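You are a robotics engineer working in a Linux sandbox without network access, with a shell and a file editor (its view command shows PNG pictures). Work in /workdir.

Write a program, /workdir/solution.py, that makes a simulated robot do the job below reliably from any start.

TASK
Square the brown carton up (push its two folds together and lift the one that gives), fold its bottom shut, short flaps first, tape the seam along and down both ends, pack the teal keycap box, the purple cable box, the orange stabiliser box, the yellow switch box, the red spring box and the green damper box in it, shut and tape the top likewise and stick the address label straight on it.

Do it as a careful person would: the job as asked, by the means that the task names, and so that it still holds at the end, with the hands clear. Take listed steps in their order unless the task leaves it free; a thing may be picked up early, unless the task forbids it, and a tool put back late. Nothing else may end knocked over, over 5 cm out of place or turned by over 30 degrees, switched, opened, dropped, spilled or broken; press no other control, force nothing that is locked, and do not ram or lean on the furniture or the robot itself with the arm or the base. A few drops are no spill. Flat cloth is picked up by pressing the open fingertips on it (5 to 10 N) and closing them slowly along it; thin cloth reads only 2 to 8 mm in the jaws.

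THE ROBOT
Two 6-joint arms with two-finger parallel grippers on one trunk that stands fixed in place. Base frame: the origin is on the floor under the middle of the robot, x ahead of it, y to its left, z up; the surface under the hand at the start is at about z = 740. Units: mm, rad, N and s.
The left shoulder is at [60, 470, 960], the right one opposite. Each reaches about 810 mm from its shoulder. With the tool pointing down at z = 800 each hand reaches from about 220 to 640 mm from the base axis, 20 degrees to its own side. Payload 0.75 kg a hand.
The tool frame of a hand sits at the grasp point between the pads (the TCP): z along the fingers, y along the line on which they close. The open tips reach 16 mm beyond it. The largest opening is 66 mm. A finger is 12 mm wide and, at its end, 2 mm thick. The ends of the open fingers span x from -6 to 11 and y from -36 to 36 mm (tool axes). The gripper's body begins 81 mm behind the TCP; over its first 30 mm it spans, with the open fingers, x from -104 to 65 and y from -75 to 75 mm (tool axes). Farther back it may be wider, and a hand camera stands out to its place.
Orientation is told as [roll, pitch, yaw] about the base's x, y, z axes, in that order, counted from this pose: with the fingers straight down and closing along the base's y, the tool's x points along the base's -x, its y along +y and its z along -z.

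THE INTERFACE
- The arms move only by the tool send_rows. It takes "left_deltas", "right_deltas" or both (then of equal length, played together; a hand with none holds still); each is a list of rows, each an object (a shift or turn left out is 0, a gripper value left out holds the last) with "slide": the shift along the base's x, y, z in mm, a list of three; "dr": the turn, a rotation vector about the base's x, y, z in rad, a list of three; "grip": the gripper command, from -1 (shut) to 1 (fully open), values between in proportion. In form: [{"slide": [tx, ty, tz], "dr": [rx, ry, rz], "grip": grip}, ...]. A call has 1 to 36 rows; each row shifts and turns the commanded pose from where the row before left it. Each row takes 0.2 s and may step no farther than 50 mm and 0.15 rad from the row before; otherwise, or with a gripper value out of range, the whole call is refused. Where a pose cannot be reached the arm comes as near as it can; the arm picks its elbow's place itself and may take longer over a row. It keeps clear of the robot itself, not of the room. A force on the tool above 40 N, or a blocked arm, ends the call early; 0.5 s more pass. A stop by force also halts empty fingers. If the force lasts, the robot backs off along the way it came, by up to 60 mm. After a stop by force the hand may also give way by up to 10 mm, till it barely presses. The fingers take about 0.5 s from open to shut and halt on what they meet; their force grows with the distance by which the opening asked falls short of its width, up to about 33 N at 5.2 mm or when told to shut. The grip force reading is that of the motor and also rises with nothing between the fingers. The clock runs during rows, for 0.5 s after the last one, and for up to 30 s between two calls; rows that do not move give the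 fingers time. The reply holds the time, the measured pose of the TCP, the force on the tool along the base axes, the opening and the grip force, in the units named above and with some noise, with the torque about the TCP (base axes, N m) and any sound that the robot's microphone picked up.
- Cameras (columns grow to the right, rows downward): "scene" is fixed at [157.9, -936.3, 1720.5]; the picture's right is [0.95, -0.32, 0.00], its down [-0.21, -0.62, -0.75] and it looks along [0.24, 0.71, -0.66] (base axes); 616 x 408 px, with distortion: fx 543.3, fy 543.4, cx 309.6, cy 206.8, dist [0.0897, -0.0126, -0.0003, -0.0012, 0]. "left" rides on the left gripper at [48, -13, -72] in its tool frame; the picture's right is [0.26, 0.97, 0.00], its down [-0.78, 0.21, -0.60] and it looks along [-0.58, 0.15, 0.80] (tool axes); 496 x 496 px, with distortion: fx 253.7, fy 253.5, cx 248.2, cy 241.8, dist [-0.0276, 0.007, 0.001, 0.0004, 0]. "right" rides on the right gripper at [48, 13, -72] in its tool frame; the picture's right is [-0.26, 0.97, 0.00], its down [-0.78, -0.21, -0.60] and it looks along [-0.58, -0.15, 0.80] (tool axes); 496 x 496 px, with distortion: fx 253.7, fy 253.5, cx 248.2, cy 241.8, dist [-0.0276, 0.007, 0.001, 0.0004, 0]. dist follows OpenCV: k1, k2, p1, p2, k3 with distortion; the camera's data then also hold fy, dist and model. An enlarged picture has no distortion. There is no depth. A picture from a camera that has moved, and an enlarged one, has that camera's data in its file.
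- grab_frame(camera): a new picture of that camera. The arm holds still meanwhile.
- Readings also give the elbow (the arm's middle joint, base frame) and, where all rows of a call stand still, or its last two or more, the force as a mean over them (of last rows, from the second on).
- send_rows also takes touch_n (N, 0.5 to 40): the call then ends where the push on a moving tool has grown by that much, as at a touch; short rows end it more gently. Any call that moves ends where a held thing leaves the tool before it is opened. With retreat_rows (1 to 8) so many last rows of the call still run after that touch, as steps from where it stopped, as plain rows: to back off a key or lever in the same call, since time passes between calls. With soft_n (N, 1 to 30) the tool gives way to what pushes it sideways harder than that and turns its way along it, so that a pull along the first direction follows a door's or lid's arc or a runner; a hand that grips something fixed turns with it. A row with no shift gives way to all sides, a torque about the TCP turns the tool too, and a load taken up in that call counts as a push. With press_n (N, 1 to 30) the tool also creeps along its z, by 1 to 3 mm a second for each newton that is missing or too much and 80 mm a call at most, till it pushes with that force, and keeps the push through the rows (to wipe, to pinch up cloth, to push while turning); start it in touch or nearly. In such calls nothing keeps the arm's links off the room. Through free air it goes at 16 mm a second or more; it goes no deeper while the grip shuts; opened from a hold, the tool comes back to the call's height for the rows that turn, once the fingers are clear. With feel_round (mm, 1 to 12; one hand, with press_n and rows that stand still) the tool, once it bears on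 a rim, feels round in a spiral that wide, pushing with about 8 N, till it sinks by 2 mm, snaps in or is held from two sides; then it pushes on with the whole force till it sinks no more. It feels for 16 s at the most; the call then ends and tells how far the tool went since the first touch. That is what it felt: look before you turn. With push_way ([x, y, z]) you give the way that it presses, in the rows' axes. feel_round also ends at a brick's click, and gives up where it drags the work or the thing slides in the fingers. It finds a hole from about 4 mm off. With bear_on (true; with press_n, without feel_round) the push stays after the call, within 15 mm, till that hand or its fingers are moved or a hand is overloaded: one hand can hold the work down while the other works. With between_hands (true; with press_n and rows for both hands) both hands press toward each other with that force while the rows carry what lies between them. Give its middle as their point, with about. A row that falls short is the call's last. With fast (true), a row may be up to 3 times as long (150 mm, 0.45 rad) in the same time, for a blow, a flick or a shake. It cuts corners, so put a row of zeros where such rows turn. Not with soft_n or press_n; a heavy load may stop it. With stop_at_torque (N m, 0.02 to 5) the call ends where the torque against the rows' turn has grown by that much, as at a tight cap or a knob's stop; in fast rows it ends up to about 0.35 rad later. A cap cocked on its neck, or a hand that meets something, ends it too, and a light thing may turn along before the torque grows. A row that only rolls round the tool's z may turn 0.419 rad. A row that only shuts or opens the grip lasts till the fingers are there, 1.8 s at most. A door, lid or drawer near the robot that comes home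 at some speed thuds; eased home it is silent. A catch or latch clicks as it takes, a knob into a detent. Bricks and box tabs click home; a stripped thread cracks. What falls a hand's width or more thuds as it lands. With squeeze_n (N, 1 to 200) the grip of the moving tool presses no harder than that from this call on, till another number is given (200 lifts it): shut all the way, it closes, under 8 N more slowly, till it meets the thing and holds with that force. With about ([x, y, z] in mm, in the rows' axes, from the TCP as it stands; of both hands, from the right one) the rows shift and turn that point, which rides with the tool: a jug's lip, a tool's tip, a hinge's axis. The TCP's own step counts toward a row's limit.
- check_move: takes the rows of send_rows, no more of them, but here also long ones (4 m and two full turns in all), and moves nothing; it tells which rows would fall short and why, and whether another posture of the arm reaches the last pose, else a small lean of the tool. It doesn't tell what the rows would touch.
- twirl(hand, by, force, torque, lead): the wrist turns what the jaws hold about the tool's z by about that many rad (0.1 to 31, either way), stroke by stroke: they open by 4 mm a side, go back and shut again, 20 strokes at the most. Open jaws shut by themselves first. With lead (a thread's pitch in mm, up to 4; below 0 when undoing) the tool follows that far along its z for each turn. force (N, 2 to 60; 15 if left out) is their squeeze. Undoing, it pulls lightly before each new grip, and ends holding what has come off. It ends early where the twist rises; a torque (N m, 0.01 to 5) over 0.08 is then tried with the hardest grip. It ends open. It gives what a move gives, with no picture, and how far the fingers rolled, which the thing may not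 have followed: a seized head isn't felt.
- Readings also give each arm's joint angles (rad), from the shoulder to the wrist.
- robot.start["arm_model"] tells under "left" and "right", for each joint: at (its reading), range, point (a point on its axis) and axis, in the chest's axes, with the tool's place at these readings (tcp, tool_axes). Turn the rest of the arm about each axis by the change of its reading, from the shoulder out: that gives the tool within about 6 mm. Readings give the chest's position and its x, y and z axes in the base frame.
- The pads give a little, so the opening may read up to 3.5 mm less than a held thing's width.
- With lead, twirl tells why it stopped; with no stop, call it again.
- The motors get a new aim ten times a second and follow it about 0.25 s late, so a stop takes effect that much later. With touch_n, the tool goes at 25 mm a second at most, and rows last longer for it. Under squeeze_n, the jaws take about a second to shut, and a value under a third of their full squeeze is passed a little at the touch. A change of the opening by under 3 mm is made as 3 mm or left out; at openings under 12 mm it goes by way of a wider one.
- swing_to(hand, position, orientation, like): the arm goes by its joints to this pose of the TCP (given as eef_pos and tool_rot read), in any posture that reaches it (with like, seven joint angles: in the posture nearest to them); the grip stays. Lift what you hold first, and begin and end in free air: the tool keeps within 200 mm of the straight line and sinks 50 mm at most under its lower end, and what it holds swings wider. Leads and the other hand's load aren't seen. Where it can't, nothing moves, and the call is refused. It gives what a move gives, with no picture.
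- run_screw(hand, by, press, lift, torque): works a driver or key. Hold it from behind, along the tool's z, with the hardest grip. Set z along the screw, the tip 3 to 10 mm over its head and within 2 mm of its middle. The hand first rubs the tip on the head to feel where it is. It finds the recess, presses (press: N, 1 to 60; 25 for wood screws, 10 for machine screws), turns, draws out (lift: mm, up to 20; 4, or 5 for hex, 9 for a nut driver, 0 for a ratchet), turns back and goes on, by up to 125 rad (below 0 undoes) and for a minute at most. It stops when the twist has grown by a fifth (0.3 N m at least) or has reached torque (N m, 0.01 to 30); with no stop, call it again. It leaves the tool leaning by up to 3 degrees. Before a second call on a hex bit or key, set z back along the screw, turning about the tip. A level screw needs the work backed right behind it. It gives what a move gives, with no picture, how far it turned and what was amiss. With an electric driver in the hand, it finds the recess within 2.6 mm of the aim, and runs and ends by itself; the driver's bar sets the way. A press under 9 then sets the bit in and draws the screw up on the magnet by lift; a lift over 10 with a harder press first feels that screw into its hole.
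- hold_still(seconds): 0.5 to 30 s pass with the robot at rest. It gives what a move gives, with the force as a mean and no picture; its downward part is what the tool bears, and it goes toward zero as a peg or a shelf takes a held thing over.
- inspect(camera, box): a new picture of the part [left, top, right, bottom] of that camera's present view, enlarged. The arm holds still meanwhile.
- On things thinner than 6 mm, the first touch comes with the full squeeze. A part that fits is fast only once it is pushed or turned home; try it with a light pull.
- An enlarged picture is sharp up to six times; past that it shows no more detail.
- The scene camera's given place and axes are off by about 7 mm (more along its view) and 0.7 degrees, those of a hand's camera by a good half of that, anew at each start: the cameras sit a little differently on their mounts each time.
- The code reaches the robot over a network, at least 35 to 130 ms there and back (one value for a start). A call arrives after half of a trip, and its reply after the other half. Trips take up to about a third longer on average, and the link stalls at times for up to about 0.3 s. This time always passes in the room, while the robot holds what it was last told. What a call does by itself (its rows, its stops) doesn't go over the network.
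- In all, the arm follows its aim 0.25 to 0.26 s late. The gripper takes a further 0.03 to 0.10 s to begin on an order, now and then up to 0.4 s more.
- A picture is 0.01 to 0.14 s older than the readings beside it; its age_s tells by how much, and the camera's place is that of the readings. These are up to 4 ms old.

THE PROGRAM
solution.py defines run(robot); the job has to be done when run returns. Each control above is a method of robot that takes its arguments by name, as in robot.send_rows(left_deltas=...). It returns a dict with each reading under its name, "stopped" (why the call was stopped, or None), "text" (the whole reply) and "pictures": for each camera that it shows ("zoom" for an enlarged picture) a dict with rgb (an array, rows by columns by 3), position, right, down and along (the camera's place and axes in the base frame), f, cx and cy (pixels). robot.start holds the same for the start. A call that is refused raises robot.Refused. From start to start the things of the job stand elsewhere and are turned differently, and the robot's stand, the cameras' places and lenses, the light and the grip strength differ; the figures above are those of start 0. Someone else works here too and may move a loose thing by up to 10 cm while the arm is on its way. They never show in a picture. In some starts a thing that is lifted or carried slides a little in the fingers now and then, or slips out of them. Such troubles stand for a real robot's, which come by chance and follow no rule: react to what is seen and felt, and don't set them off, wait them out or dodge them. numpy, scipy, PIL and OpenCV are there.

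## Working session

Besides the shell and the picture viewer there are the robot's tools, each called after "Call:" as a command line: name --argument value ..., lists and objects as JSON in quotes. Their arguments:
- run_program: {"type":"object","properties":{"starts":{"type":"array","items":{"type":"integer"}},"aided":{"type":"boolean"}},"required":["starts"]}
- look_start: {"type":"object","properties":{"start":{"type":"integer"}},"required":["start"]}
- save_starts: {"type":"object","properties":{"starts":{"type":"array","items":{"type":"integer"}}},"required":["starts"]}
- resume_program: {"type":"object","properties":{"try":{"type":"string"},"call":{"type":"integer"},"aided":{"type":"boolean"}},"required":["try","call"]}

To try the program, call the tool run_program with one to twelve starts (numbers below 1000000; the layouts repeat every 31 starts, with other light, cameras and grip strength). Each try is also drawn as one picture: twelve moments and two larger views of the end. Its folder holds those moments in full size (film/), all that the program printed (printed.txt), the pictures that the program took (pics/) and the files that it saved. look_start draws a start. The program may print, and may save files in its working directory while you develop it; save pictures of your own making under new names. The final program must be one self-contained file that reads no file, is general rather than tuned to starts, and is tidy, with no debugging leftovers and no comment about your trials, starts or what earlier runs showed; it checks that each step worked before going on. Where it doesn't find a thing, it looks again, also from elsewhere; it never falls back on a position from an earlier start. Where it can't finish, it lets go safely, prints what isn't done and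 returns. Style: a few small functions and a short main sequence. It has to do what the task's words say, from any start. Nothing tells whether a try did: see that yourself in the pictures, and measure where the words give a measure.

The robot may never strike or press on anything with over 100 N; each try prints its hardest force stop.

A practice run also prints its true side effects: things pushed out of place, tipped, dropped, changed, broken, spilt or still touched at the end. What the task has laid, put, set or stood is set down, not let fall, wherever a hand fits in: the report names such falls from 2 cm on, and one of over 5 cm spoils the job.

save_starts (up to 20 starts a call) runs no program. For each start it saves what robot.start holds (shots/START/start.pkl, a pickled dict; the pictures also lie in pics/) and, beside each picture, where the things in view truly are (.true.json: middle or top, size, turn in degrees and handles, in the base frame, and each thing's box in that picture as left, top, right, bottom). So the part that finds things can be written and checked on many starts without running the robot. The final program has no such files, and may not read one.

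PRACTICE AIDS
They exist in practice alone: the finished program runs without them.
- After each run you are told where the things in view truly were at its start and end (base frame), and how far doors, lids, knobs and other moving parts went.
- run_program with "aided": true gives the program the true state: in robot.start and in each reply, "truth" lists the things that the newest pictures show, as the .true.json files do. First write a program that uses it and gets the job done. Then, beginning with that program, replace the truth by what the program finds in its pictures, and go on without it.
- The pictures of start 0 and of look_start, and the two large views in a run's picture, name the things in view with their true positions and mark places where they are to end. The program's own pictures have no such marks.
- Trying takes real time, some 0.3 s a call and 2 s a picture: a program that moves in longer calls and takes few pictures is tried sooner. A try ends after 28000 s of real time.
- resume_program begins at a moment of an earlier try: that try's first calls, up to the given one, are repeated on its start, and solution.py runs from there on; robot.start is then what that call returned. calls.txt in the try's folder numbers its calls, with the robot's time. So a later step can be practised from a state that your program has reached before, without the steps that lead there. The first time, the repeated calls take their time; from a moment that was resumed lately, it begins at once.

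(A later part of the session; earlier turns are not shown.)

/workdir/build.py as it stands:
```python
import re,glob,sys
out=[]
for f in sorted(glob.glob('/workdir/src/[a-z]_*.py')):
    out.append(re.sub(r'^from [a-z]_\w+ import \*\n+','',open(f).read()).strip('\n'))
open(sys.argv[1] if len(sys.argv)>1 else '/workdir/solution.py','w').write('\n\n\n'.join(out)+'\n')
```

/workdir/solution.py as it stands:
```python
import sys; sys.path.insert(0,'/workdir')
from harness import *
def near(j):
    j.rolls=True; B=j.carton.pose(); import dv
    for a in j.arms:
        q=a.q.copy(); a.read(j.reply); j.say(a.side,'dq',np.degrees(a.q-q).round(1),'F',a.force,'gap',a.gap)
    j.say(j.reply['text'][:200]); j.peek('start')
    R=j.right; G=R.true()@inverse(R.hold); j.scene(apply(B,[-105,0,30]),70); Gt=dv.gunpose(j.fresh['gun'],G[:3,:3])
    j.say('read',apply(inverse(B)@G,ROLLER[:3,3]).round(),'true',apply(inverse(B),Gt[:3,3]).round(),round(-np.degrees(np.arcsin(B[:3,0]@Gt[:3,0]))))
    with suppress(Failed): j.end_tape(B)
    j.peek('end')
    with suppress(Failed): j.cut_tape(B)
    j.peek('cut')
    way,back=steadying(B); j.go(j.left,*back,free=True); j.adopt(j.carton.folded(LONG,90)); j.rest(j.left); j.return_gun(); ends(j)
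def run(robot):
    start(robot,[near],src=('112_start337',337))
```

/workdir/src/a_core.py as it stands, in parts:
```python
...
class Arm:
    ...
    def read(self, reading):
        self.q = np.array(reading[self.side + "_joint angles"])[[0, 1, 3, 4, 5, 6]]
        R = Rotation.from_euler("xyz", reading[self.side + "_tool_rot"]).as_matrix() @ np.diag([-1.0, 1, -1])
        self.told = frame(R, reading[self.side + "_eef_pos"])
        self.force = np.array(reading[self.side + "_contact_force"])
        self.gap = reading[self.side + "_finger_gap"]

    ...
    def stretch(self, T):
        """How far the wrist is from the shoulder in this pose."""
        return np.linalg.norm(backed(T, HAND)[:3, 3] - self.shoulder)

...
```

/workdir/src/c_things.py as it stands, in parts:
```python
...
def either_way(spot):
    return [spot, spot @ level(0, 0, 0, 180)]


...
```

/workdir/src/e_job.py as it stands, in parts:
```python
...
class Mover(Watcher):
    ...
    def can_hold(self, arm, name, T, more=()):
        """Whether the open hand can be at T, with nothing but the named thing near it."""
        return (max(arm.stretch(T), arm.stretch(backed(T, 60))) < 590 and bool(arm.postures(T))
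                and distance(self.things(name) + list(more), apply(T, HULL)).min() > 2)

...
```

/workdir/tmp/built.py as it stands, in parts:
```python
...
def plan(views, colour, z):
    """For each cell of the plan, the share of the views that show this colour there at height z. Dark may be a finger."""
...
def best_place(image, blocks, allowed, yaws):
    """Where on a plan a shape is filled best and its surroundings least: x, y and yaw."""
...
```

```bash
cd /workdir; python3 build.py; wc -l solution.py; ls; cat src/e_job.py
```

```text
1654 solution.py
__pycache__
build.py
core.py
dev.py
dev_solution.py
drops.py
dry.py
dv.py
harness.py
kin.py
mm.py
old
pics
replay.py
runs
see.py
shots
solution.py
src
start0
tmp
tools.py
from d_ways import *


# ---------------------------------------------------------------- the job

LOOKOUTS = np.radians([[33, 12, 75, 21, 104, 90], [31, 6, 81, 48, 75, 61], [51, -2, 89, 3, 67, 118], [68, 1, 113, -19, 61, 71],
                       [22, 3, 76, -7, 96, -40], [-9, -21, 104, 0, 98, -29], [-23, -36, 137, 70, 75, 21]])
SEARCH = [(480, 330), (480, -330), (450, 60), (450, -60), (330, 420), (620, 380), (400, -480)]
REST = np.radians([10, -30, 105, 0, 75, 0])
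PACKING = level(364, 26, TABLE + 50, -21)          # where the open carton is within reach for packing and for taping


def require(condition, complaint):
    if not condition:
        raise Failed(complaint)


class Watcher(Rig):
    """The robot and what it knows of the things before it. A thing that is not among the obstacles is held or lost."""

    def __init__(self, robot):
        super().__init__(robot)
        self.at, self.table, self.carton, self.outcomes = {}, None, None, []
        self.lifted, self.home = {}, None          # the grasps of things not yet set down; where the tape gun belongs

    def view(self, arm):
        return View(self.robot.grab_frame(camera=arm.side)["pictures"][arm.side], arm)

    def look(self, arm, point, distance=390, steeper=0):
        poses = [T for T in looks(arm, point, distance, steeper)
                 if any(abs(q[4]) > 0.5 and self.clearance(arm, q) > 30 for q in arm.postures(T))]
        require(poses, f"the {arm.side} hand finds no place to look from")
        self.travel(arm, *[[T] for T in poses], grip=None if arm.holds else 1)
        return self.view(arm)

    def rest(self, arm):
        self.travel(arm, [arm.true(REST)])

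    def note(self, name, pose):
        self.at[name], self.obstacles[name] = pose, placed(pose, bulk(name))
        if name == "gun" and name not in self.lifted and (self.home is None or not alike(pose, self.home, 32, 16)):
            self.home = pose
        return pose

    def survey(self):
        """Look the table over from many sides, which also shows how the arms err, and find every thing."""
        views = []
        for q in LOOKOUTS:
            self.play({arm: arm.sweep(q) for arm in self.arms}, free=True)
            views += [self.view(arm) for arm in self.arms]
        require(calibrate(self.arms, views) > 200, "the pictures share too little to tell where the hands are")
        for arm in self.arms:
            arm.white = np.median([view.white / view.white[1] for view in views if view.arm is arm], axis=0)
        for view in views:
            view.balance()
        self.table = table_top(views)
        too_high = np.median([self.search(name, views)[2, 3] - THINGS[name][2] - TABLE for name in BOXES])
        for arm in self.arms:
            arm.base = shifted(arm.base, -too_high * UP)
        for view in views:
            view.place()
        for name in THINGS:
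            self.search(name, views)
        flat, _ = self.at.pop("flat carton"), self.obstacles.pop("flat carton")
        cartons = [Carton(None).moved(flat @ level(0, 0, 0, yaw) @ frame(p=(-80, 0, 75))) for yaw in (0, 180)]
        self.adopt(max((carton.match(views) for carton in cartons), key=lambda found: found[0])[1])

    def search(self, name, views=()):
        """Find a thing anywhere on the table, looking from more and more places."""
        views, anywhere = list(views), np.maximum.accumulate(self.table) & (PLAN[..., 0] < 770)
        places = ([self.at[name][:2, 3]] if name in self.at else []) + SEARCH
        bases = (TABLE, TABLE + 36) if name in BOXES and name in self.lifted else (TABLE,)          # a box may fall on another
        while True:
            pose = locate(name, views, anywhere, bases, self.at.get(name)) if views else None
            if pose is not None:
                return self.note(name, pose)
            require(places, f"found no {name} thing")
            x, y = places.pop(0)
            with suppress(Failed):
                views.append(self.look(self.arms[int(y < 0)], vec(x, y, TABLE), 380))
            tipped = locate_tipped_gun(views[-1], anywhere) if views and name == "gun" and name in self.lifted else None
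            if tipped is not None:
                self.lay_gun_flat(tipped)
                views = [self.look(self.right, tipped[:3, 3], 380)]

    def search_carton(self, name):
        """Whether a lost box has fallen into the open carton."""
        middle, views = self.carton.pose()[:3, 3], []
        for steeper in (28, 12):
            with suppress(Failed):
                views.append(self.look(self.left, middle, 300, steeper))
        pose = locate(name, views, around(middle, 105), TABLE + vec(7, 43, 79)) if views else None
        return pose is not None and self.carton.contains(pose) and self.note(name, pose) is not None

    def lay_gun_flat(self, pose):
        """Right the tape gun after a fall has left it on its edge."""
        ways = [righting(pose, self.home, dip, roll) for dip in (60, 80) for roll in (0, 180)]
        way = ways[self.travel(self.right, *ways, grip=0.42)]
        for poses, grip in ((way[1:2], -1), (way[2:5], 1)):
            self.go(self.right, *poses, step=10)
            self.grip(self.right, grip)
        self.go(self.right, *way[5:], free=True)

    def recheck(self, arm, name):
        """Look at a thing from where the hand is, and make sure that it has not been moved."""
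        before, _ = self.at[name], self.obstacles.pop(name)
        pose = locate(name, [self.view(arm)], around(before[:3, 3], 130), [corners(placed(before, bulk(name)))[:, 2].min()], before)
        require(pose is not None, f"the {name} thing is gone")
        self.note(name, pose)
        require(alike(pose, before, 18, 11.5) and pose[:3, 2] @ before[:3, 2] > 0.97, f"the {name} thing has been moved")

    def adopt(self, carton):
        self.carton, self.outcomes, self.obstacles["carton"] = carton, [], [carton.bulk()]

    def see_carton(self, *arms):
        """Look at the carton, and tell from the pictures whether it is as before or one of the outcomes of the last move."""
        options = self.outcomes + [self.carton]
        self.obstacles["carton"] = [options[0].bulk()]
        for distance, enough in ((390, 0.62), (470, 0.58), (330, 0.5)):
            views = [self.look(arm, options[0].bulk()[0][:3, 3], distance) for arm in arms or self.arms]
            found = [carton.match(views) for carton in options]
            if max(share for share, _ in found) < enough:
                found += [carton.moved(seek(carton.blocks(), "card", views, 120, 35) @ carton.pose()).match(views) for carton in options]
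            share, carton = max(found, key=lambda option: option[0])
            if share > enough:
                self.adopt(carton)
                return carton
        raise Failed("the carton is not as it should be")

    def hold(self, arm, name, hold):
        arm.carry(name, hold, corners(bulk(name)), *LOADS[name])

    def seat(self, arm):
        """Measure how the held thing sits in the hand."""
        view, name = self.view(arm), arm.holds
        tool = view.pose @ inverse(arm.eye @ arm.mount)
        x, _, length = fit(lambda x: placed(tool @ nudge(x) @ inverse(arm.hold), THINGS[name][1]), "cool" if name == "gun" else name,
                           [view], np.zeros(6), [0.02, 0.1, 0.02, 8, 2, 8], (30, 20, 10, 5, 3))
        if length > 35:
            self.hold(arm, name, arm.hold @ inverse(nudge(x)))

    def perform(self, ways, step=12, free=False):
        """Bring the shut hands to their ways and move them along these together."""
        for arm, way in ways.items():
            self.travel(arm, way, grip=-1)
        self.together(ways, step, free)

    def wait(self, seconds):
        self.robot.hold_still(seconds=seconds)


class Mover(Watcher):
    """Takes things and puts them down."""

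    def approach(self, arm, name, holds, far, near, opening):
        """Bring the open hand to a thing in the best of these grasps, looking on the way, and give that grasp."""
        ways = [[clear_of(name, T, far), T, shifted(T, (far + 15) * UP)] for T in self.at[name] @ np.array(holds)]
        hold = holds[self.travel(arm, *ways, grip=1)]
        for _ in range(2):
            self.recheck(arm, name)
            self.settle(arm, clear_of(name, self.at[name] @ hold, near))
        self.go(arm, self.at[name] @ hold, step=10, grip=opening)
        return hold

    def take(self, arm, name, holds, seated=None):
        """Pick a box or the tape gun up. seated: the grasp that results, if the thing rights itself in the fingers."""
        far, near, opening, squeeze, least, most = (100, 50, 0.3, 200, 17, 27) if name == "gun" else (60, 36, 1, 20, 30, 62)
        if self.carton.contains(self.at[name]):
            far, opening = 150, 0.75
        hold = self.approach(arm, name, holds, far, near, opening)
        del self.obstacles[name]
        if not least < self.grip(arm, -1, squeeze) < most:
            self.grip(arm, 1)
            raise Failed(f"the fingers missed the {name} thing")
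        self.lifted[name] = hold if seated is None else seated
        self.hold(arm, name, self.lifted[name])
        self.go(arm, shifted(self.at[name] @ hold, (far + 15) * UP), step=12, free=True)
        require(arm.gap > least, f"the {name} thing slipped")

    def put(self, arm, *ways):
        """Carry the held thing along the best of these ways of its own and set it down at the end."""
        name, way = arm.holds, ways[self.travel(arm, *[[pose @ arm.hold for pose in way] for way in ways])]
        require(arm.gap > 17, f"the {name} thing slipped")
        self.seat(arm)
        if name == "gun":          # if its head has sunk in the fingers, the table lifts it again
            self.hold(arm, name, frame(self.lifted[name][:3, :3], arm.hold[:3, 3]))
        tools = [pose @ arm.hold for pose in way]
        self.go(arm, *tools[1:-1], free=True)
        self.go(arm, (tools[-1], -(2 + 0.7 * arm.weight) * UP), step=7)
        require(not self.carton.contains(way[-1]) or (arm.true() - tools[-1])[2, 3] < 14, f"the {name} box does not go into its place")
        arm.carry()
        self.grip(arm, 0.2 if name == "gun" else 0.6)
        self.note(name, way[-1])
        del self.lifted[name]
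        self.go(arm, clear_of(name, tools[-1], 55), *tools[-3::-1], free=True)

    def put_back(self, arm):
        """Set the held thing down where it lay on the table, else on a free place. The gun may go aside, so that the hand has room."""
        spot, standing = self.at[arm.holds], self.obstacles["carton"]
        if arm.holds == "gun":
            spots = [self.home @ level(0, aside, 0, yaw) for aside, yaw in ((0, 0), (0, -10), (0, 10), (18, -12))]
            spots = [spot for spot in spots if self.can_hold(arm, "gun", spot @ GUN_GRASP)] or spots[-1:]
        elif self.carton.contains(spot) or spot[2, 3] > TABLE + 33:
            spots = either_way(next(self.free_spots(arm.holds, standing, standing, LEANS[:1]), spot))
        else:
            spots = either_way(spot)
        self.put(arm, *map(lowering, spots))

    def take_gun(self):
        """Pick the tape gun up. If the hand has no room for that, first take it from higher up and set it aside."""
        right, pose = self.right, self.at["gun"]
        steep = [H for H in STEEP_GRASPS if self.can_hold(right, "gun", pose @ H)]
        if steep and not self.can_hold(right, "gun", pose @ GUN_GRASP):
            self.take(right, "gun", steep)
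            self.put_back(right)
        self.take(right, "gun", [GUN_GRASP])

    def let_go(self):
        """Draw the hands clear of whatever they touch, and put back a box or the gun that they hold."""
        for arm in (self.right, self.left):          # the left hand may be holding the carton against the tape's pull
            if arm.holds in LOADS and arm.gap < 17:
                arm.carry()
            if not arm.holds and 0.8 < arm.gap < 40:
                self.grip(arm, arm.gap / 33 - 0.4)
            arm.anchor()
            if self.clearance(arm, arm.q) < 25:
                T = shifted(backed(arm.true(), 45), 5 * UP)
                with suppress(Failed):
                    self.go(arm, T, shifted(T, 70 * UP), free=True)
        for arm in self.arms:
            if arm.holds in LOADS:
                self.rest(self.arms[arm is self.left])
                self.put_back(arm)

    def can_hold(self, arm, name, T, more=()):
        """Whether the open hand can be at T, with nothing but the named thing near it."""
        return (max(arm.stretch(T), arm.stretch(backed(T, 60))) < 590 and bool(arm.postures(T))
                and distance(self.things(name) + list(more), apply(T, HULL)).min() > 2)

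    def grasps(self, arm, name, box, leans=LEANS, off=0, more=()):
        """The leans in which the arm can take a box, the most upright first, each with the tool's poses on the box."""
        for lean in leans:
            holds = [H for H in box_grasps(*lean, off) if (box @ H)[2, 2] < max(-0.7, H[2, 2] + 0.01) and self.can_hold(arm, name, box @ H, more)]
            if holds:
                yield lean, holds

    def carry(self, arm, name, spots):
        """Move a box to the first of the spots that its hand can reach."""
        options = list(self.grasps(arm, name, self.at[name]))
        for spot in spots:
            for (pitch, _), holds in options:
                seated = box_grasps(pitch, 0)[0]
                ways = [way for way in map(lowering, either_way(spot)) if self.can_hold(arm, name, way[-1] @ seated) and arm.stretch(way[0] @ seated) < 610]
                if ways:
                    self.take(arm, name, holds, seated)
                    return self.put(arm, *ways)
        raise Failed(f"there is no room within reach for the {name} box")

    def free_spots(self, name, room, standing, leans):
        """Places on the table, outside the room that the work needs, from which the left hand can take a box."""
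        half, found, points = THINGS[name][1][0][1], [], cells(TABLE + 10).reshape(-1, 3)
        gaps = (distance(self.things(name), points) * (distance(room, points) > 0)).reshape(self.table.shape) * self.table
        for yaw in (90, 0, 45, 135):
            needed = footprint([(HERE, half), (HERE, vec(12, 36, 1))], yaw) < 8
            spare = cv2.erode(gaps, needed.astype(np.uint8), borderValue=0)[::2, ::2]
            found += [(x - 2 * y + 15 * (yaw != 90) - 20 * min(gap, 9), level(x, y, TABLE + half[2], yaw))
                      for (x, y), gap in zip(PLAN[::2, ::2][spare > 0], spare[spare > 0]) if x > 285 and y > 0]
        for _, spot in sorted(found, key=lambda option: option[0]):
            if any(self.grasps(self.left, name, spot, leans, SLOTS[name][4], standing)):
                yield spot


class Job(Mover):
< truncated lines 298-371 >
...0 + apply(inverse(F), self.flat[:3, 3])[0])
        steps = [(max(a, skew), part * slide) for a, part in ((0, 0), (45, 0), (62, 0), (70, 0), (82, 0.3), (92, 1))]
        ways = {left: [at_fold(F, 55, -14, lift=45), at_fold(F, 55, -14, lift=4), *[at_fold(F, 60 - a / 5.5, x, 4, 4 + (a > 65)) for a, x in steps]],
                right: [cradling(F, skew, 65, 25, lift=50), cradling(F, skew, 65, 25),
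                        *[cradling(F, a, np.interp(a, [70, 92], [65, 60]), x, 4) for a, x in steps]]}
        beyond = [cradling(F, skew, 58, slide, 2, down=down) for skew, down in ((97, 12), (110, 11), (125, 9), (135, 7))]
        self.outcomes = [self.carton.moved(F @ frame(p=(x, 0, 83)), skew=skew) for x, skew in ((slide + 15, 90), (slide, 55), (slide / 2, 50))]
        self.travel(left, ways[left], grip=-1)
        self.travel(right, ways[right] + beyond, grip=0.515)
        right.carry(point=TIP + [0, 25, 0])
        self.together(ways, 10)
        self.go(right, beyond[0], step=6)
        self.go(left, at_fold(F, 45, slide - 35, lift=30), at_fold(F, 60, slide - 200, lift=120), step=25, free=True)
        self.go(right, *beyond[1:], step=8)
        self.wait(5)
        self.go(right, *[cradling(F, skew, 58, slide, down=1) for skew in (125, 110, 95)], cradling(F, 85, 55, slide + 20, lift=45), free=True)
        right.carry()

    def square_up(self):
        if self.carton.skew < 15:
            self.lay_ready()
            self.break_open()
            require(self.see_carton().skew > 15, "the fold did not lift")
        if abs(self.carton.skew - 90) > 8:
            self.bend_over()
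            require(abs(self.see_carton().skew - 90) <= 8, "the carton does not stay square")

    def stand(self, arm, goal):
        """Take the carton by a long flap and carry it, just clear of the table, till it stands bottom up at goal."""
        carton, way = self.carton, []
        for t in np.linspace(0, 1, 9):
            tilt, T = carton.tilt * (1 - t), blend(level(*carton.place), goal, t)
            T[2, 3] = TABLE + 12 + 129 * np.cos(np.radians(tilt)) + 83 * np.sin(np.radians(tilt))
            way.append(pinching(arm, T @ frame(about([1, 0, 0], tilt))))
        T, self.outcomes = pinching(arm, carton.pose()), [carton.moved(goal, tilt=0)]
        self.travel(arm, [shifted(backed(T, 50), 12 * UP), T] + way, grip=0.4)
        self.settle(arm, shifted(backed(T, 42), 9 * UP))
        self.go(arm, backed(T, 22), T, step=12)
        require(0.8 < self.grip(arm, -1) < 7, "the fingers missed the flap")
        self.go(arm, *way)
        self.go(arm, pinching(arm, goal), step=6)
        self.grip(arm, 0.2)
        self.settle(arm, backed(arm.true(), 70))
        require(self.see_carton().stands_at(goal, 25, 12) and self.carton.tilt == 0, "the carton does not stand at its place")

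    def stand_up(self):
        if self.carton.tilt:
            self.stand(self.right, self.standing)

    def expect_folds(self, sides, angle):
        self.outcomes = [self.carton.folded(some, angle) for some in (sides, sides[:1], sides[1:])]

    def fold(self, ways, sides, angle):
        """Bend two flaps at once, hold them till the creases have set, and see that they spring back to about this angle."""
        self.expect_folds(sides, angle)
        self.perform({arm: way for arm, (way, _) in ways.items()})
        self.wait(5)
        self.together({arm: back for arm, (_, back) in ways.items()}, free=True)
        require(np.abs(self.see_carton().flaps[sides] - angle).max() < 22, "a flap is not folded")

    def fold_short_flaps(self):
        self.fold({arm: tucking(arm, self.carton.pose(), 90 * arm.sign) for arm in self.arms}, SHORT, 92)

    def fold_long_flaps(self):
        if self.carton.flaps[LEFT] < 20 and not self.carton.stands_at(self.taping, 15, 8):
            self.rest(self.right)
            self.stand(self.left, self.taping)
        self.fold({arm: closing(arm, self.carton) for arm in self.arms}, LONG, 50)

    def roll(self, B, *places, push=(0, 0), step=7):
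        """Take the roller through these places, pushing along the seam and upward with these forces."""
        right, self.sounds = self.right, ""
        poses = [(rolling(B, *place) @ right.hold, B[:3, [0, 2]] @ push) for place in places]
        try:
            self.go(right, *poses, step=step)
        except Failed:          # the tape ties the gun to the carton, so the best way out is on
            require(right.gap > 17, "the tape gun slipped")
            self.go(right, poses[-1], step=step / 2)

    def start_tape(self, B):
        """Stick the end of the tape on the far wall and draw it up to the edge."""
        for force in (9, 11, 13):
            self.roll(B, (156, 45, 15), (145, 15, 5), (138, -4, 5), step=10)
            self.roll(B, (128, -4, 5), (128, 40, 12), push=(-force, 0), step=4)
            if "rip" in self.sounds:
                return self.roll(B, (116, 68, 20), (98, 70, 20), step=5)
        raise Failed("the tape does not take")

    def end_tape(self, B):
        """Draw the tape over the near edge and roll it down the wall. Tells whether it was heard to run."""
        self.roll(B, (-130, 60, 52), push=(0, -6))
        for force in (12, 14, 16):
            self.roll(B, (-135, 36, 54))
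            self.roll(B, (-128, 36, 54), (-128, 12, 53), push=(force, -1), step=5)
            if "rip" in self.sounds:
                return True
        return False

    def cut_tape(self, B):
        """Tip the gun till its blade meets the taut tape, and lift it away. Tells whether the tape was heard to snap."""
        for x, lean in ((-128, 46), (-130, 39), (-132, 32), (-135, 25), (-138, 18)):
            self.roll(B, (x, 10, lean), push=(11, -1))
            if "snap" in self.sounds:
                self.roll(B, (-165, 20, min(lean, 36)), (-168, 90, 18), step=12)
                return True
        self.roll(B, (-145, 135, 18), step=12)
        return False

    def tape(self):
        """Run the tape up the far end, along the seam and down the near end, and cut it."""
        left, right, place = self.left, self.right, PACKING if self.carton.under else self.taping
        self.adopt(self.carton.folded(LONG, 50))
        if not self.carton.stands_at(place, 22, 7.5):
            self.move_carton(place)
        self.take_gun()
        self.seat(right)
        B = self.see_carton(left).pose()
        way, aside = straddling(B)
        self.travel(left, way + aside, grip=1)
        self.settle(left, way[0][0])
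        self.go(left, *way[1:], step=8)
        self.obstacles["carton"] = [self.carton.folded(LONG, 90).bulk()]
        self.travel(right, [rolling(B, *place) @ right.hold for place in
                            ((160, 95, 30), (156, 45, 15), (138, -4, 5), (115, 65, 15), (0, 65, 15), (-115, 65, 45), (-130, 5, 55), (-130, 5, 30))])
        self.seat(right)
        self.start_tape(B)
        self.roll(B, (98, 63, 20), (43, 63, 15), push=(0, -12))
        self.go(left, *aside, step=12)
        way, back = steadying(B)
        self.travel(left, way, grip=-1)
        self.go(left, *way[1:], step=10)
        self.roll(B, (-5, 63, 15), (-105, 63, 45), push=(0, -12))
        stuck, cut = self.end_tape(B), self.cut_tape(B)
        self.go(left, *back, free=True)
        self.outcomes = [self.carton.folded(LONG, 90)]
        require(stuck and cut, "the tape does not end on the near wall")
        B = self.see_carton(left).pose()
        require(shows_tape(self.view(left), B), "the tape does not lie along the seam")
        self.rest(left)

    def return_gun(self):
        if "gun" in self.lifted:
            if not self.right.holds:
                self.take_gun()
            self.put_back(self.right)

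    def move_carton(self, goal, over=False):
        """Carry the carton to goal between the open hands."""
        carton = self.carton
        ways = {arm: clamping(arm, carton.pose(), goal, over) for arm in self.arms}
        self.outcomes = [carton.moved(goal, skew=180 - carton.skew, flaps=np.zeros(4), under=90) if over else carton.moved(goal)]
        for arm, (way, back) in ways.items():
            self.travel(arm, way + back, grip=0.7)
        self.together({arm: way for arm, (way, _) in ways.items()}, 18)
        self.together({arm: back for arm, (_, back) in ways.items()}, 8, free=True)
        self.see_carton()

    def turn_over(self):
        if not self.carton.under:
            self.move_carton(PACKING, over=True)
        require(self.carton.under, "the carton is not turned over")
        if not self.carton.stands_at(PACKING, 15, 7):
            self.move_carton(PACKING)

    def spread_flaps(self):
        self.fold({arm: spreading(arm, self.carton.pose()) for arm in self.arms}, LONG, -57)

    def pack(self, name):
        """Set a box into its slot. One that has fallen into the carton elsewhere is first taken out again."""
        left, (x, y, height, yaw, off), standing = self.left, SLOTS[name], self.obstacles["carton"]
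        if self.carton.contains(self.at[name]):
            lies = inverse(self.carton.pose()) @ self.at[name]
            if abs(lies[2, 3] + 25 - height) < 12 and any(alike(lies, spot, 12, 12) for spot in either_way(level(x, y, 0, yaw))):
                return
            from_above = level(*lies[:3, 3], heading(lies[:3, 0])) @ np.array(box_grasps(0, 0, off))
            hold = inverse(lies) @ min(from_above, key=lambda T: abs(apply(T, [-20, 0, 0])[0]))
            self.take(left, name, [hold], box_grasps(0, 0, off)[0])
            self.put_back(left)
        if not any(self.grasps(left, name, self.at[name], LEANS[:1], off)):
            self.carry(left, name, self.free_spots(name, standing, standing, LEANS[:1]))
        _, holds = next(self.grasps(left, name, self.at[name], LEANS[:1], off), (None, None))
        require(holds, f"the {name} box is out of reach")
        self.take(left, name, holds, box_grasps(0, 0, off)[0])
        self.put(left, *stowing(left, self.see_carton(self.right).pose(), name))

    def shut_top(self):
        """Fold the short flaps, and hold the far one down till a long flap lies on it."""
        left, right, B = self.left, self.right, self.see_carton().pose()
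        if self.carton.flaps[LEFT] > 20:
            return self.fold({arm: closing(arm, self.carton) for arm in self.arms}, LONG, 50)
        way, back = tucking(left, B, 90)
        self.perform({left: way[:1] + way, right: holding_down(B)})
        self.wait(5)
        self.go(left, *back, free=True)
        self.adopt(self.carton.folded(SHORT, 92))
        self.expect_folds(LONG, 50)
        way, back = closing(left, self.carton)
        self.perform({left: way})
        T = holding_down(B)[-1][0]
        self.go(right, T, backed(T, 110), free=True)
        other, away = closing(right, self.carton)
        self.perform({right: other})
        self.wait(5)
        self.together({left: back, right: away}, free=True)
        require(self.see_carton().flaps[LONG].min() > 38, "a long flap is not folded")

    def take_label(self):
        """Pinch the end of the label that stands out from the feeder, and peel it off."""
        right = self.right
        self.approach(right, "label", [PEELING], 60, 42, 0.6)
        T, out = self.at["label"] @ PEELING, -self.at["label"][:3, 0]
        self.grip(right, -1)
        right.carry("label", LABEL_GRASP, [[50, y, -30] for y in (-38, 38)], 0, (-38, 0, 0), (-38, 0, 0))
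        self.go(right, *[shifted(T, back * out + lift * UP) for back, lift in ((0, 15), (15, 45), (30, 120))], step=6, free=True)

    def stick_label(self):
        """Lay the label on the top, free end first, and press it down."""
        left, right, B = self.left, self.right, self.carton.pose()
        if not right.holds:
            self.take_label()
        hover, press = laying(B, 42, 15), dabbing(B, 45, -38)
        self.travel(left, [backed(press[0][0], 130), *press], grip=1)
        self.travel(right, [laying(B, rise, lift) @ LABEL_GRASP for rise, lift in ((42, 40), (42, 15), (0, 0))])
        self.go(right, hover @ LABEL_GRASP, free=True)
        x, _, length = fit(lambda x: bent_label(hover @ level(*x[:4]), x[4]), "white", [self.view(left)], [0, 0, 0, 0, 12], [4, 4, 1.5, 6, 8])
        if length < 20:
            right.carry()
            raise Failed("the label is not in the hand")
        hold = inverse(level(*x[:4])) @ LABEL_GRASP
        self.go(right, *[laying(B, rise) @ hold for rise in (42, 32, 21, 10, 0)], step=6)
        self.grip(left, -1)
        self.go(left, *press[:3], step=8)
        self.grip(right, -0.65)
        right.carry()
        T = laying(B, 0) @ hold
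        self.go(right, backed(T, 32), shifted(backed(T, 45), 70 * UP), step=8, free=True)
        self.rest(right)
        self.go(left, press[3])

    def smooth_label(self):
        """Press the label down all over, and see that it lies straight."""
        left, B = self.left, self.carton.pose()
        self.perform({left: [step for x in (22, -16, 60) for y in (-38, -14, -62) for step in dabbing(B, x, y)]}, 10)
        self.settle(left, backed(left.true(), 80))
        middle = apply(B, [22, -38, 52])
        label = locate("label", [self.look(left, middle, 300)], around(middle, 40), [middle[2] - 75], level(*middle, self.carton.place[3]))
        require(label is not None and label[:3, 0] @ B[:3, 0] > 0.99, "the label does not lie straight on the carton")
        self.rest(left)


def attempt(job, step):
    """Do a step; after a mishap get clear, look again and begin it anew. Tells whether it is done."""
    for number in range(7):
        try:
            if number:
                job.recover()
            step()
            return True
        except (Failed, job.robot.Refused) as reason:
            print("Mishap:", reason)
    return False


def plan_of(job):
    return [("look round", job.survey), ("choose the places", job.plan_work), ("make room", job.clear_room),
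            ("square the carton up", job.square_up), ("stand it on its top", job.stand_up),
            ("fold the short flaps", job.fold_short_flaps), ("fold the long flaps", job.fold_long_flaps),
            ("tape the bottom", job.tape), ("put the tape gun back", job.return_gun),
            ("turn the carton over", job.turn_over), ("open it wide", job.spread_flaps),
            *[(f"pack the {name} box", lambda name=name: job.pack(name)) for name in BOXES],
            ("shut the top", job.shut_top), ("tape the top", job.tape), ("put the tape gun back", job.return_gun),
            ("stick the label on", job.stick_label), ("smooth it down", job.smooth_label)]


def run(robot):
    job = Job(robot)
    steps = plan_of(job)
    for number, (_, step) in enumerate(steps):
        if not attempt(job, step):
            with suppress(Failed, robot.Refused):
                job.let_go()
                job.grip(job.right, 1)
            print("Not done:", ", ".join(name for name, _ in steps[number:]))
            return
    print("The carton is packed, taped and labelled.")
```

```bash
cd /workdir; awk 'length>150 {print FILENAME": "FNR": "length": "$0}' src/*.py; sed -n 296,374p src/e_job.py
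```

```text
src/c_things.py: 34: 157:     places = [(x, y, base + middle, yaw) for base in bases for x, y, yaw in [best_place(plan(views, colour, base + top), blocks, allowed, range(0, 360, 6))]]
src/e_job.py: 253: 156:                 ways = [way for way in map(lowering, either_way(spot)) if self.can_hold(arm, name, way[-1] @ seated) and arm.stretch(way[0] @ seated) < 610]

    def clear_room(self):
        """Set aside the boxes that lie where the carton and the hands need room, or where the left hand cannot get at them."""
        left, standing = self.left, [block(PACKING, (-125, -155, -50), (125, 155, 130))]
        room = [(blend(self.middle(), self.flat, t), vec(205, 136, 50)) for t in np.linspace(0, 1, 6)] + standing
        room += [block(self.flat, (-345, -48, -50), (0, 48, 50)), block(self.flat, (self.slide - 330, -110, -50), (0, 110, 50)),
                 block(PACKING, (-40, 0, -50), (40, 245, 50))]
        for name in sorted(BOXES, key=lambda name: -self.at[name][1, 3]):
            if not any(self.grasps(left, name, self.at[name])):
                spot = apply(self.middle(), np.clip(apply(inverse(self.middle()), [380, 30, 0]), [-140, -70, 22], [140, 70, 22]))
                self.carry(self.right, name, [level(*spot, yaw) for yaw in (45, 20, 70, 0, 90, 135)])
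                self.rest(self.right)
            if distance(room, corners(self.obstacles[name])).min() < 0 or not any(self.grasps(left, name, self.at[name], more=standing)):
                self.carry(left, name, chain(*[self.free_spots(name, room, standing, leans) for leans in (LEANS[:1], LEANS[:25])]))

    def lay_ready(self):
        """Slide the flat carton to where it is to be squared up."""
        for _ in range(9):
            if self.carton.stands_at(self.flat @ frame(p=(-80, 0, 0)), 14, 5):
                return
            start = self.middle()
            turning = np.clip(heading(start[:3, :3].T @ self.flat[:3, 0]), -40, 40)
            end = level(*self.flat[:2, 3], start[2, 3], self.carton.place[3] + turning)
            self.outcomes = [self.carton.moved(end @ frame(p=(-80, 0, 75)))]
            self.perform({arm: dragging(arm, start, end) for arm in self.arms}, 15, free=True)
            self.see_carton()
        raise Failed("the flat carton does not slide into place")

    def feel_table(self, arm, T):
        """Set the shut fingertips on the table at T, and tell by how much it lies higher than thought."""
        self.go(arm, shifted(T, 12 * UP), (T, -9 * UP), step=7)
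        return apply(arm.true(), TIP + [[x, y, 0] for x in (-8.5, 8.5) for y in (-2, 2)])[:, 2].min() - TABLE

    def break_open(self):
        """Push the folds of the flat carton together and lift the one that gives."""
        left, right, F = self.left, self.right, level(*self.carton.place[:2], TABLE, self.carton.place[3]) @ frame(p=(-10, 0, 0))
        steps = [(2, 0, 55), (2, 8, 55), (12, 10, 55), (13, 22, 55), (20, 18, 55), (32, 10, 55), (50, 5, 50), (70, 4, 46), (85, 4, 43)]
        self.outcomes = [self.carton.moved(shifted(F, 83 * UP), skew=skew) for skew in (32, 60)]
        self.travel(left, [at_fold(F, 55, lift=45), at_fold(F, 55), at_fold(F, 43)], grip=-1)
        self.travel(right, [lifting(F, 2, 24, lift=45), lifting(F, 2, 24), lifting(F, 85)], grip=-1)
        felt = shifted(F, self.feel_table(right, lifting(F, 2, 24)[0]) * UP)
        self.together({left: [at_fold(F, 55, lift=3), *[at_fold(F, dip, 0, push) for _, push, dip in steps]],
                       right: [lifting(felt, 2, 24), *[lifting(felt, skew, 0, push) for skew, push, _ in steps]]}, 7)
        self.wait(3)
        self.go(right, *[lifting(felt, skew, 0, 2) for skew in (75, 60)], lifting(felt, 45, 15), lifting(felt, 32, 30), free=True)
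        self.go(left, at_fold(F, 50, -15, lift=5), at_fold(F, 55, -30, lift=60), free=True)

    def bend_over(self):
        """Raise the half open carton and bend it on so far that it springs back to square."""
        left, right, skew = self.left, self.right, min(self.carton.skew, 80)
        F = level(*self.carton.place[:2], TABLE, self.carton.place[3])
        slide = max(0, self.slide - 80 + apply(inverse(F), self.flat[:3, 3])[0])
        steps = [(max(a, skew), part * slide) for a, part in ((0, 0), (45, 0), (62, 0), (70, 0), (82, 0.3), (92, 1))]
        ways = {left: [at_fold(F, 55, -14, lift=45), at_fold(F, 55, -14, lift=4), *[at_fold(F, 60 - a / 5.5, x, 4, 4 + (a > 65)) for a, x in steps]],
                right: [cradling(F, skew, 65, 25, lift=50), cradling(F, skew, 65, 25),
                        *[cradling(F, a, np.interp(a, [70, 92], [65, 60]), x, 4) for a, x in steps]]}
        beyond = [cradling(F, skew, 58, slide, 2, down=down) for skew, down in ((97, 12), (110, 11), (125, 9), (135, 7))]
        self.outcomes = [self.carton.moved(F @ frame(p=(x, 0, 83)), skew=skew) for x, skew in ((slide + 15, 90), (slide, 55), (slide / 2, 50))]
        self.travel(left, ways[left], grip=-1)
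        self.travel(right, ways[right] + beyond, grip=0.515)
        right.carry(point=TIP + [0, 25, 0])
        self.together(ways, 10)
        self.go(right, beyond[0], step=6)
        self.go(left, at_fold(F, 45, slide - 35, lift=30), at_fold(F, 60, slide - 200, lift=120), step=25, free=True)
        self.go(right, *beyond[1:], step=8)
        self.wait(5)
        self.go(right, *[cradling(F, skew, 58, slide, down=1) for skew in (125, 110, 95)], cradling(F, 85, 55, slide + 20, lift=45), free=True)
        right.carry()

    def square_up(self):
        if self.carton.skew < 15:
            self.lay_ready()
            self.break_open()
            require(self.see_carton().skew > 15, "the fold did not lift")
        if abs(self.carton.skew - 90) > 8:
            self.bend_over()
            require(abs(self.see_carton().skew - 90) <= 8, "the carton does not stay square")

    def stand(self, arm, goal):
```

```bash
cd /workdir; grep -n "def straddling" -A22 src/d_ways.py; grep -n "def steadying" -A14 src/d_ways.py; grep -n "def rolling" -A10 src/d_ways.py; cat tmp/ver.py
```

```text
166:def straddling(B):
167-    """The open left fingers press both long flaps down, well inside the table's edge, and later leave to the side."""
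168-    way = [(B @ tip_at((-22, y, z), pointing(0, 45, 180)), -down * UP)
169-           for y, z, down in ((0, 130, 0), (0, 75, 2), (0, 53, 8), (0, 53, 14), (0, 75, 0), (80, 85, 0), (150, 120, 0))]
170-    return way[:4], way[4:]
171-
172-
173-def steadying(B):
174-    """The shut left fingers press on the shut carton beside the seam, and later leave."""
175-    way = [(B @ tip_at((-10, y, z), pointing(-75, 40)), -down * UP) for y, z, down in ((150, 130, 0), (65, 70, 0), (62, 51, 3), (62, 51, 18))]
176-    return way, way[2::-1]
177-
178-
179-def laying(B, rise, lift=0):
180-    """The pose of the held end of the label, when its free end lies on the right half of the top and rises by this angle."""
181-    return B @ frame(rot_y(np.radians(rise)), (79, -38, 52 + lift)) @ frame(rot_y(np.radians(31 - rise)), (-76, 0, 0)) @ frame(p=(19, 0, 0))
182-
183-
184-def dabbing(B, x, y):
185-    """The shut left fingers press on the top."""
186-    return [(B @ tip_at((x, y, z), pointing(-100, 62, -90)), -down * UP) for z, down in ((68, 0), (54, 8), (54, 8), (68, 0))]
173:def steadying(B):
174-    """The shut left fingers press on the shut carton beside the seam, and later leave."""
175-    way = [(B @ tip_at((-10, y, z), pointing(-75, 40)), -down * UP) for y, z, down in ((150, 130, 0), (65, 70, 0), (62, 51, 3), (62, 51, 18))]
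176-    return way, way[2::-1]
177-
178-
179-def laying(B, rise, lift=0):
180-    """The pose of the held end of the label, when its free end lies on the right half of the top and rises by this angle."""
181-    return B @ frame(rot_y(np.radians(rise)), (79, -38, 52 + lift)) @ frame(rot_y(np.radians(31 - rise)), (-76, 0, 0)) @ frame(p=(19, 0, 0))
182-
183-
184-def dabbing(B, x, y):
185-    """The shut left fingers press on the top."""
186-    return [(B @ tip_at((x, y, z), pointing(-100, 62, -90)), -down * UP) for z, down in ((68, 0), (54, 8), (54, 8), (68, 0))]
161:def rolling(B, x, z, lean):
162-    """The pose of the tape gun with its roller at this place over the seam and its handle leaning toward the near end."""
163-    return B @ frame(rot_z(-np.pi / 2) @ about([1, 0, 0], lean) @ rot_y(np.pi / 2), (x, 0, z)) @ inverse(ROLLER)
164-
165-
166-def straddling(B):
167-    """The open left fingers press both long flaps down, well inside the table's edge, and later leave to the side."""
168-    way = [(B @ tip_at((-22, y, z), pointing(0, 45, 180)), -down * UP)
169-           for y, z, down in ((0, 130, 0), (0, 75, 2), (0, 53, 8), (0, 53, 14), (0, 75, 0), (80, 85, 0), (150, 120, 0))]
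170-    return way[:4], way[4:]
171-
import cv2,glob,numpy as np,sys,json,os
def crop(f,pt,r=150):
    c=json.load(open(f[:-3]+'json')); x=np.array([c['right'],c['down'],c['along']])@(np.array(pt,float)-c['position']); u=x[:2]/x[2]*c['f']+[c['cx'],c['cy']]
    k=r*c['f']/x[2]; M=np.array([[130/k,0,150-u[0]*130/k],[0,130/k,130-u[1]*130/k]]); im=cv2.warpAffine(cv2.imread(f),M,(300,260),flags=cv2.INTER_CUBIC)
    im=(255*(im/255)**.75).astype(np.uint8); cv2.putText(im,f.split('/')[-3][9:]+' '+os.path.basename(f)[:5],(3,14),0,.45,(0,255,0),1); return im
rows=[]
for run in sys.argv[1:]:
    fs=sorted(glob.glob(f'/workdir/runs/{run}/pics/*.png')); n=[int(os.path.basename(f)[:3]) for f in fs]; L=['left' in f for f in fs]
    tp=[i for i in range(1,len(fs)) if L[i] and L[i-1] and n[i]==n[i-1]+1]
    pairs=[i for i in range(1,len(fs)) if L[i-1] and not L[i] and n[i]-n[i-1]<=3 and n[i]>22]
    a,b=tp[0],tp[-1]; flip=[i for i in pairs if i>a][0]; shut=[i for i in pairs if i<b]; shut=[i for i in shut if n[i]-n[i-1]<=3][-2]
    rows.append(np.hstack([crop(fs[a],(380,-15,900)),crop(fs[flip-1],(364,26,800)),crop(fs[flip],(364,26,800)),crop(fs[shut-1],(364,26,800),120),crop(fs[b],(364,26,820)),crop(fs[-1],(364,26,820))]))
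cv2.imwrite('/workdir/tmp/m.png',np.vstack(rows))
```

```bash
cd /workdir; sed -n 28,48p src/c_things.py
```

```text
    return [spot, spot @ level(0, 0, 0, 180)]


def locate(name, views, allowed, bases=(TABLE,), last=None):
    """The pose of a thing that rests at one of these heights, within the allowed cells or near its last pose; else None."""
    colour, blocks, middle, top = THINGS[name]
    places = [(x, y, base + middle, yaw) for base in bases for x, y, yaw in [best_place(plan(views, colour, base + top), blocks, allowed, range(0, 360, 6))]]
    guesses = [(x, y, z, yaw + more) for x, y, z, yaw in places for more in ((0, 60, 120) if name in BOXES else (0,))]
    if last is not None:
        guesses.append((*last[:2, 3], bases[0] + middle, heading(last[:3, 0])))
    fits = [fit(lambda p: placed(level(*p), blocks), colour, views, guess, [10, 10, 3, 12], (14, 8, 4, 2)) for guess in guesses]
    p, share, length = max(fits, key=lambda found: found[1] * found[2])
    share *= length > 25
    if name == "gun":
        return level(*p[:2], TABLE + middle, p[3]) if share > 0.42 else None
    pose = level(*p) if share > 0.42 else None
    if name in BOXES and share < 0.7:
        tumbled, better = locate_tumbled(name, views, places, last)
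        pose = tumbled if better > max(0.6, share + 0.15) else pose
    return None if pose is None else max(either_way(pose), key=lambda T: T[:3, 0] @ (HERE if last is None else last)[:3, 0])
```

```bash
cd /workdir; python3 - <<'E'
p='src/c_things.py'; s=open(p).read()
old="""    places = [(x, y, base + middle, yaw) for base in bases for x, y, yaw in [best_place(plan(views, colour, base + top), blocks, allowed, range(0, 360, 6))]]
"""
new="""    places = [(x, y, base + middle, yaw) for base in bases
              for x, y, yaw in [best_place(plan(views, colour, base + top), blocks, allowed, range(0, 360, 6))]]
"""
assert old in s; open(p,'w').write(s.replace(old,new))
p='src/e_job.py'; s=open(p).read()
old="""                ways = [way for way in map(lowering, either_way(spot)) if self.can_hold(arm, name, way[-1] @ seated) and arm.stretch(way[0] @ seated) < 610]
"""
new="""                ways = [way for way in map(lowering, either_way(spot))
                        if self.can_hold(arm, name, way[-1] @ seated) and arm.stretch(way[0] @ seated) < 610]
"""
assert old in s; open(p,'w').write(s.replace(old,new))
E
python3 build.py; python3 -c "import ast;ast.parse(open('solution.py').read())"; cp solution.py old/built_113.py; cp -r src old/src_113; head -20 solution.py
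```

```text
import re
from contextlib import suppress
from itertools import chain, combinations, product
from typing import NamedTuple

import cv2
import numpy as np
from scipy.spatial.transform import Rotation

TABLE = 740.0
UP = np.array([0.0, 0.0, 1.0])
TIP = np.array([2.5, 0.0, 16.0])          # middle of the shut fingertips, tool axes
LIMITS = np.array([[-3.05, 3.05], [-1.81, 1.22], [0.04, 3.10], [-3.05, 3.05], [-1.83, 2.19], [-3.05, 3.05]])
LEEWAY = np.array([0, 0, 0, 0, 0, 0.17])          # a hand that falls this short in its roll still does its work
STIFFNESS = np.array([157.0, 280, 400, 76, 170, 40]) * 1000          # N mm a radian
LIMP = np.array([0, 3.0, 1.85, 8.3, 4.6, 0]) / 1e6                   # radians of sag for each N mm of the arm's weight
UPPER_ARM, FOREARM, HAND = np.array([59.55, 0.0, 300.0]), 300.0, 199.8
SHELF = ((255, 785), (130, 850))          # how far ahead and how high the robot's own frame reaches
HULL = np.array([[2, y, z] for y in (-38, 0, 38) for z in (16, -35)] + [[x, y, z] for x in (-29, 29) for y in (-78, 78) for z in (-81, -110)]
                + [[x, y, z] for x in (-104, 0, 65) for y in (-35, 35) for z in (-81, -140)], float)     # outline of a hand
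```

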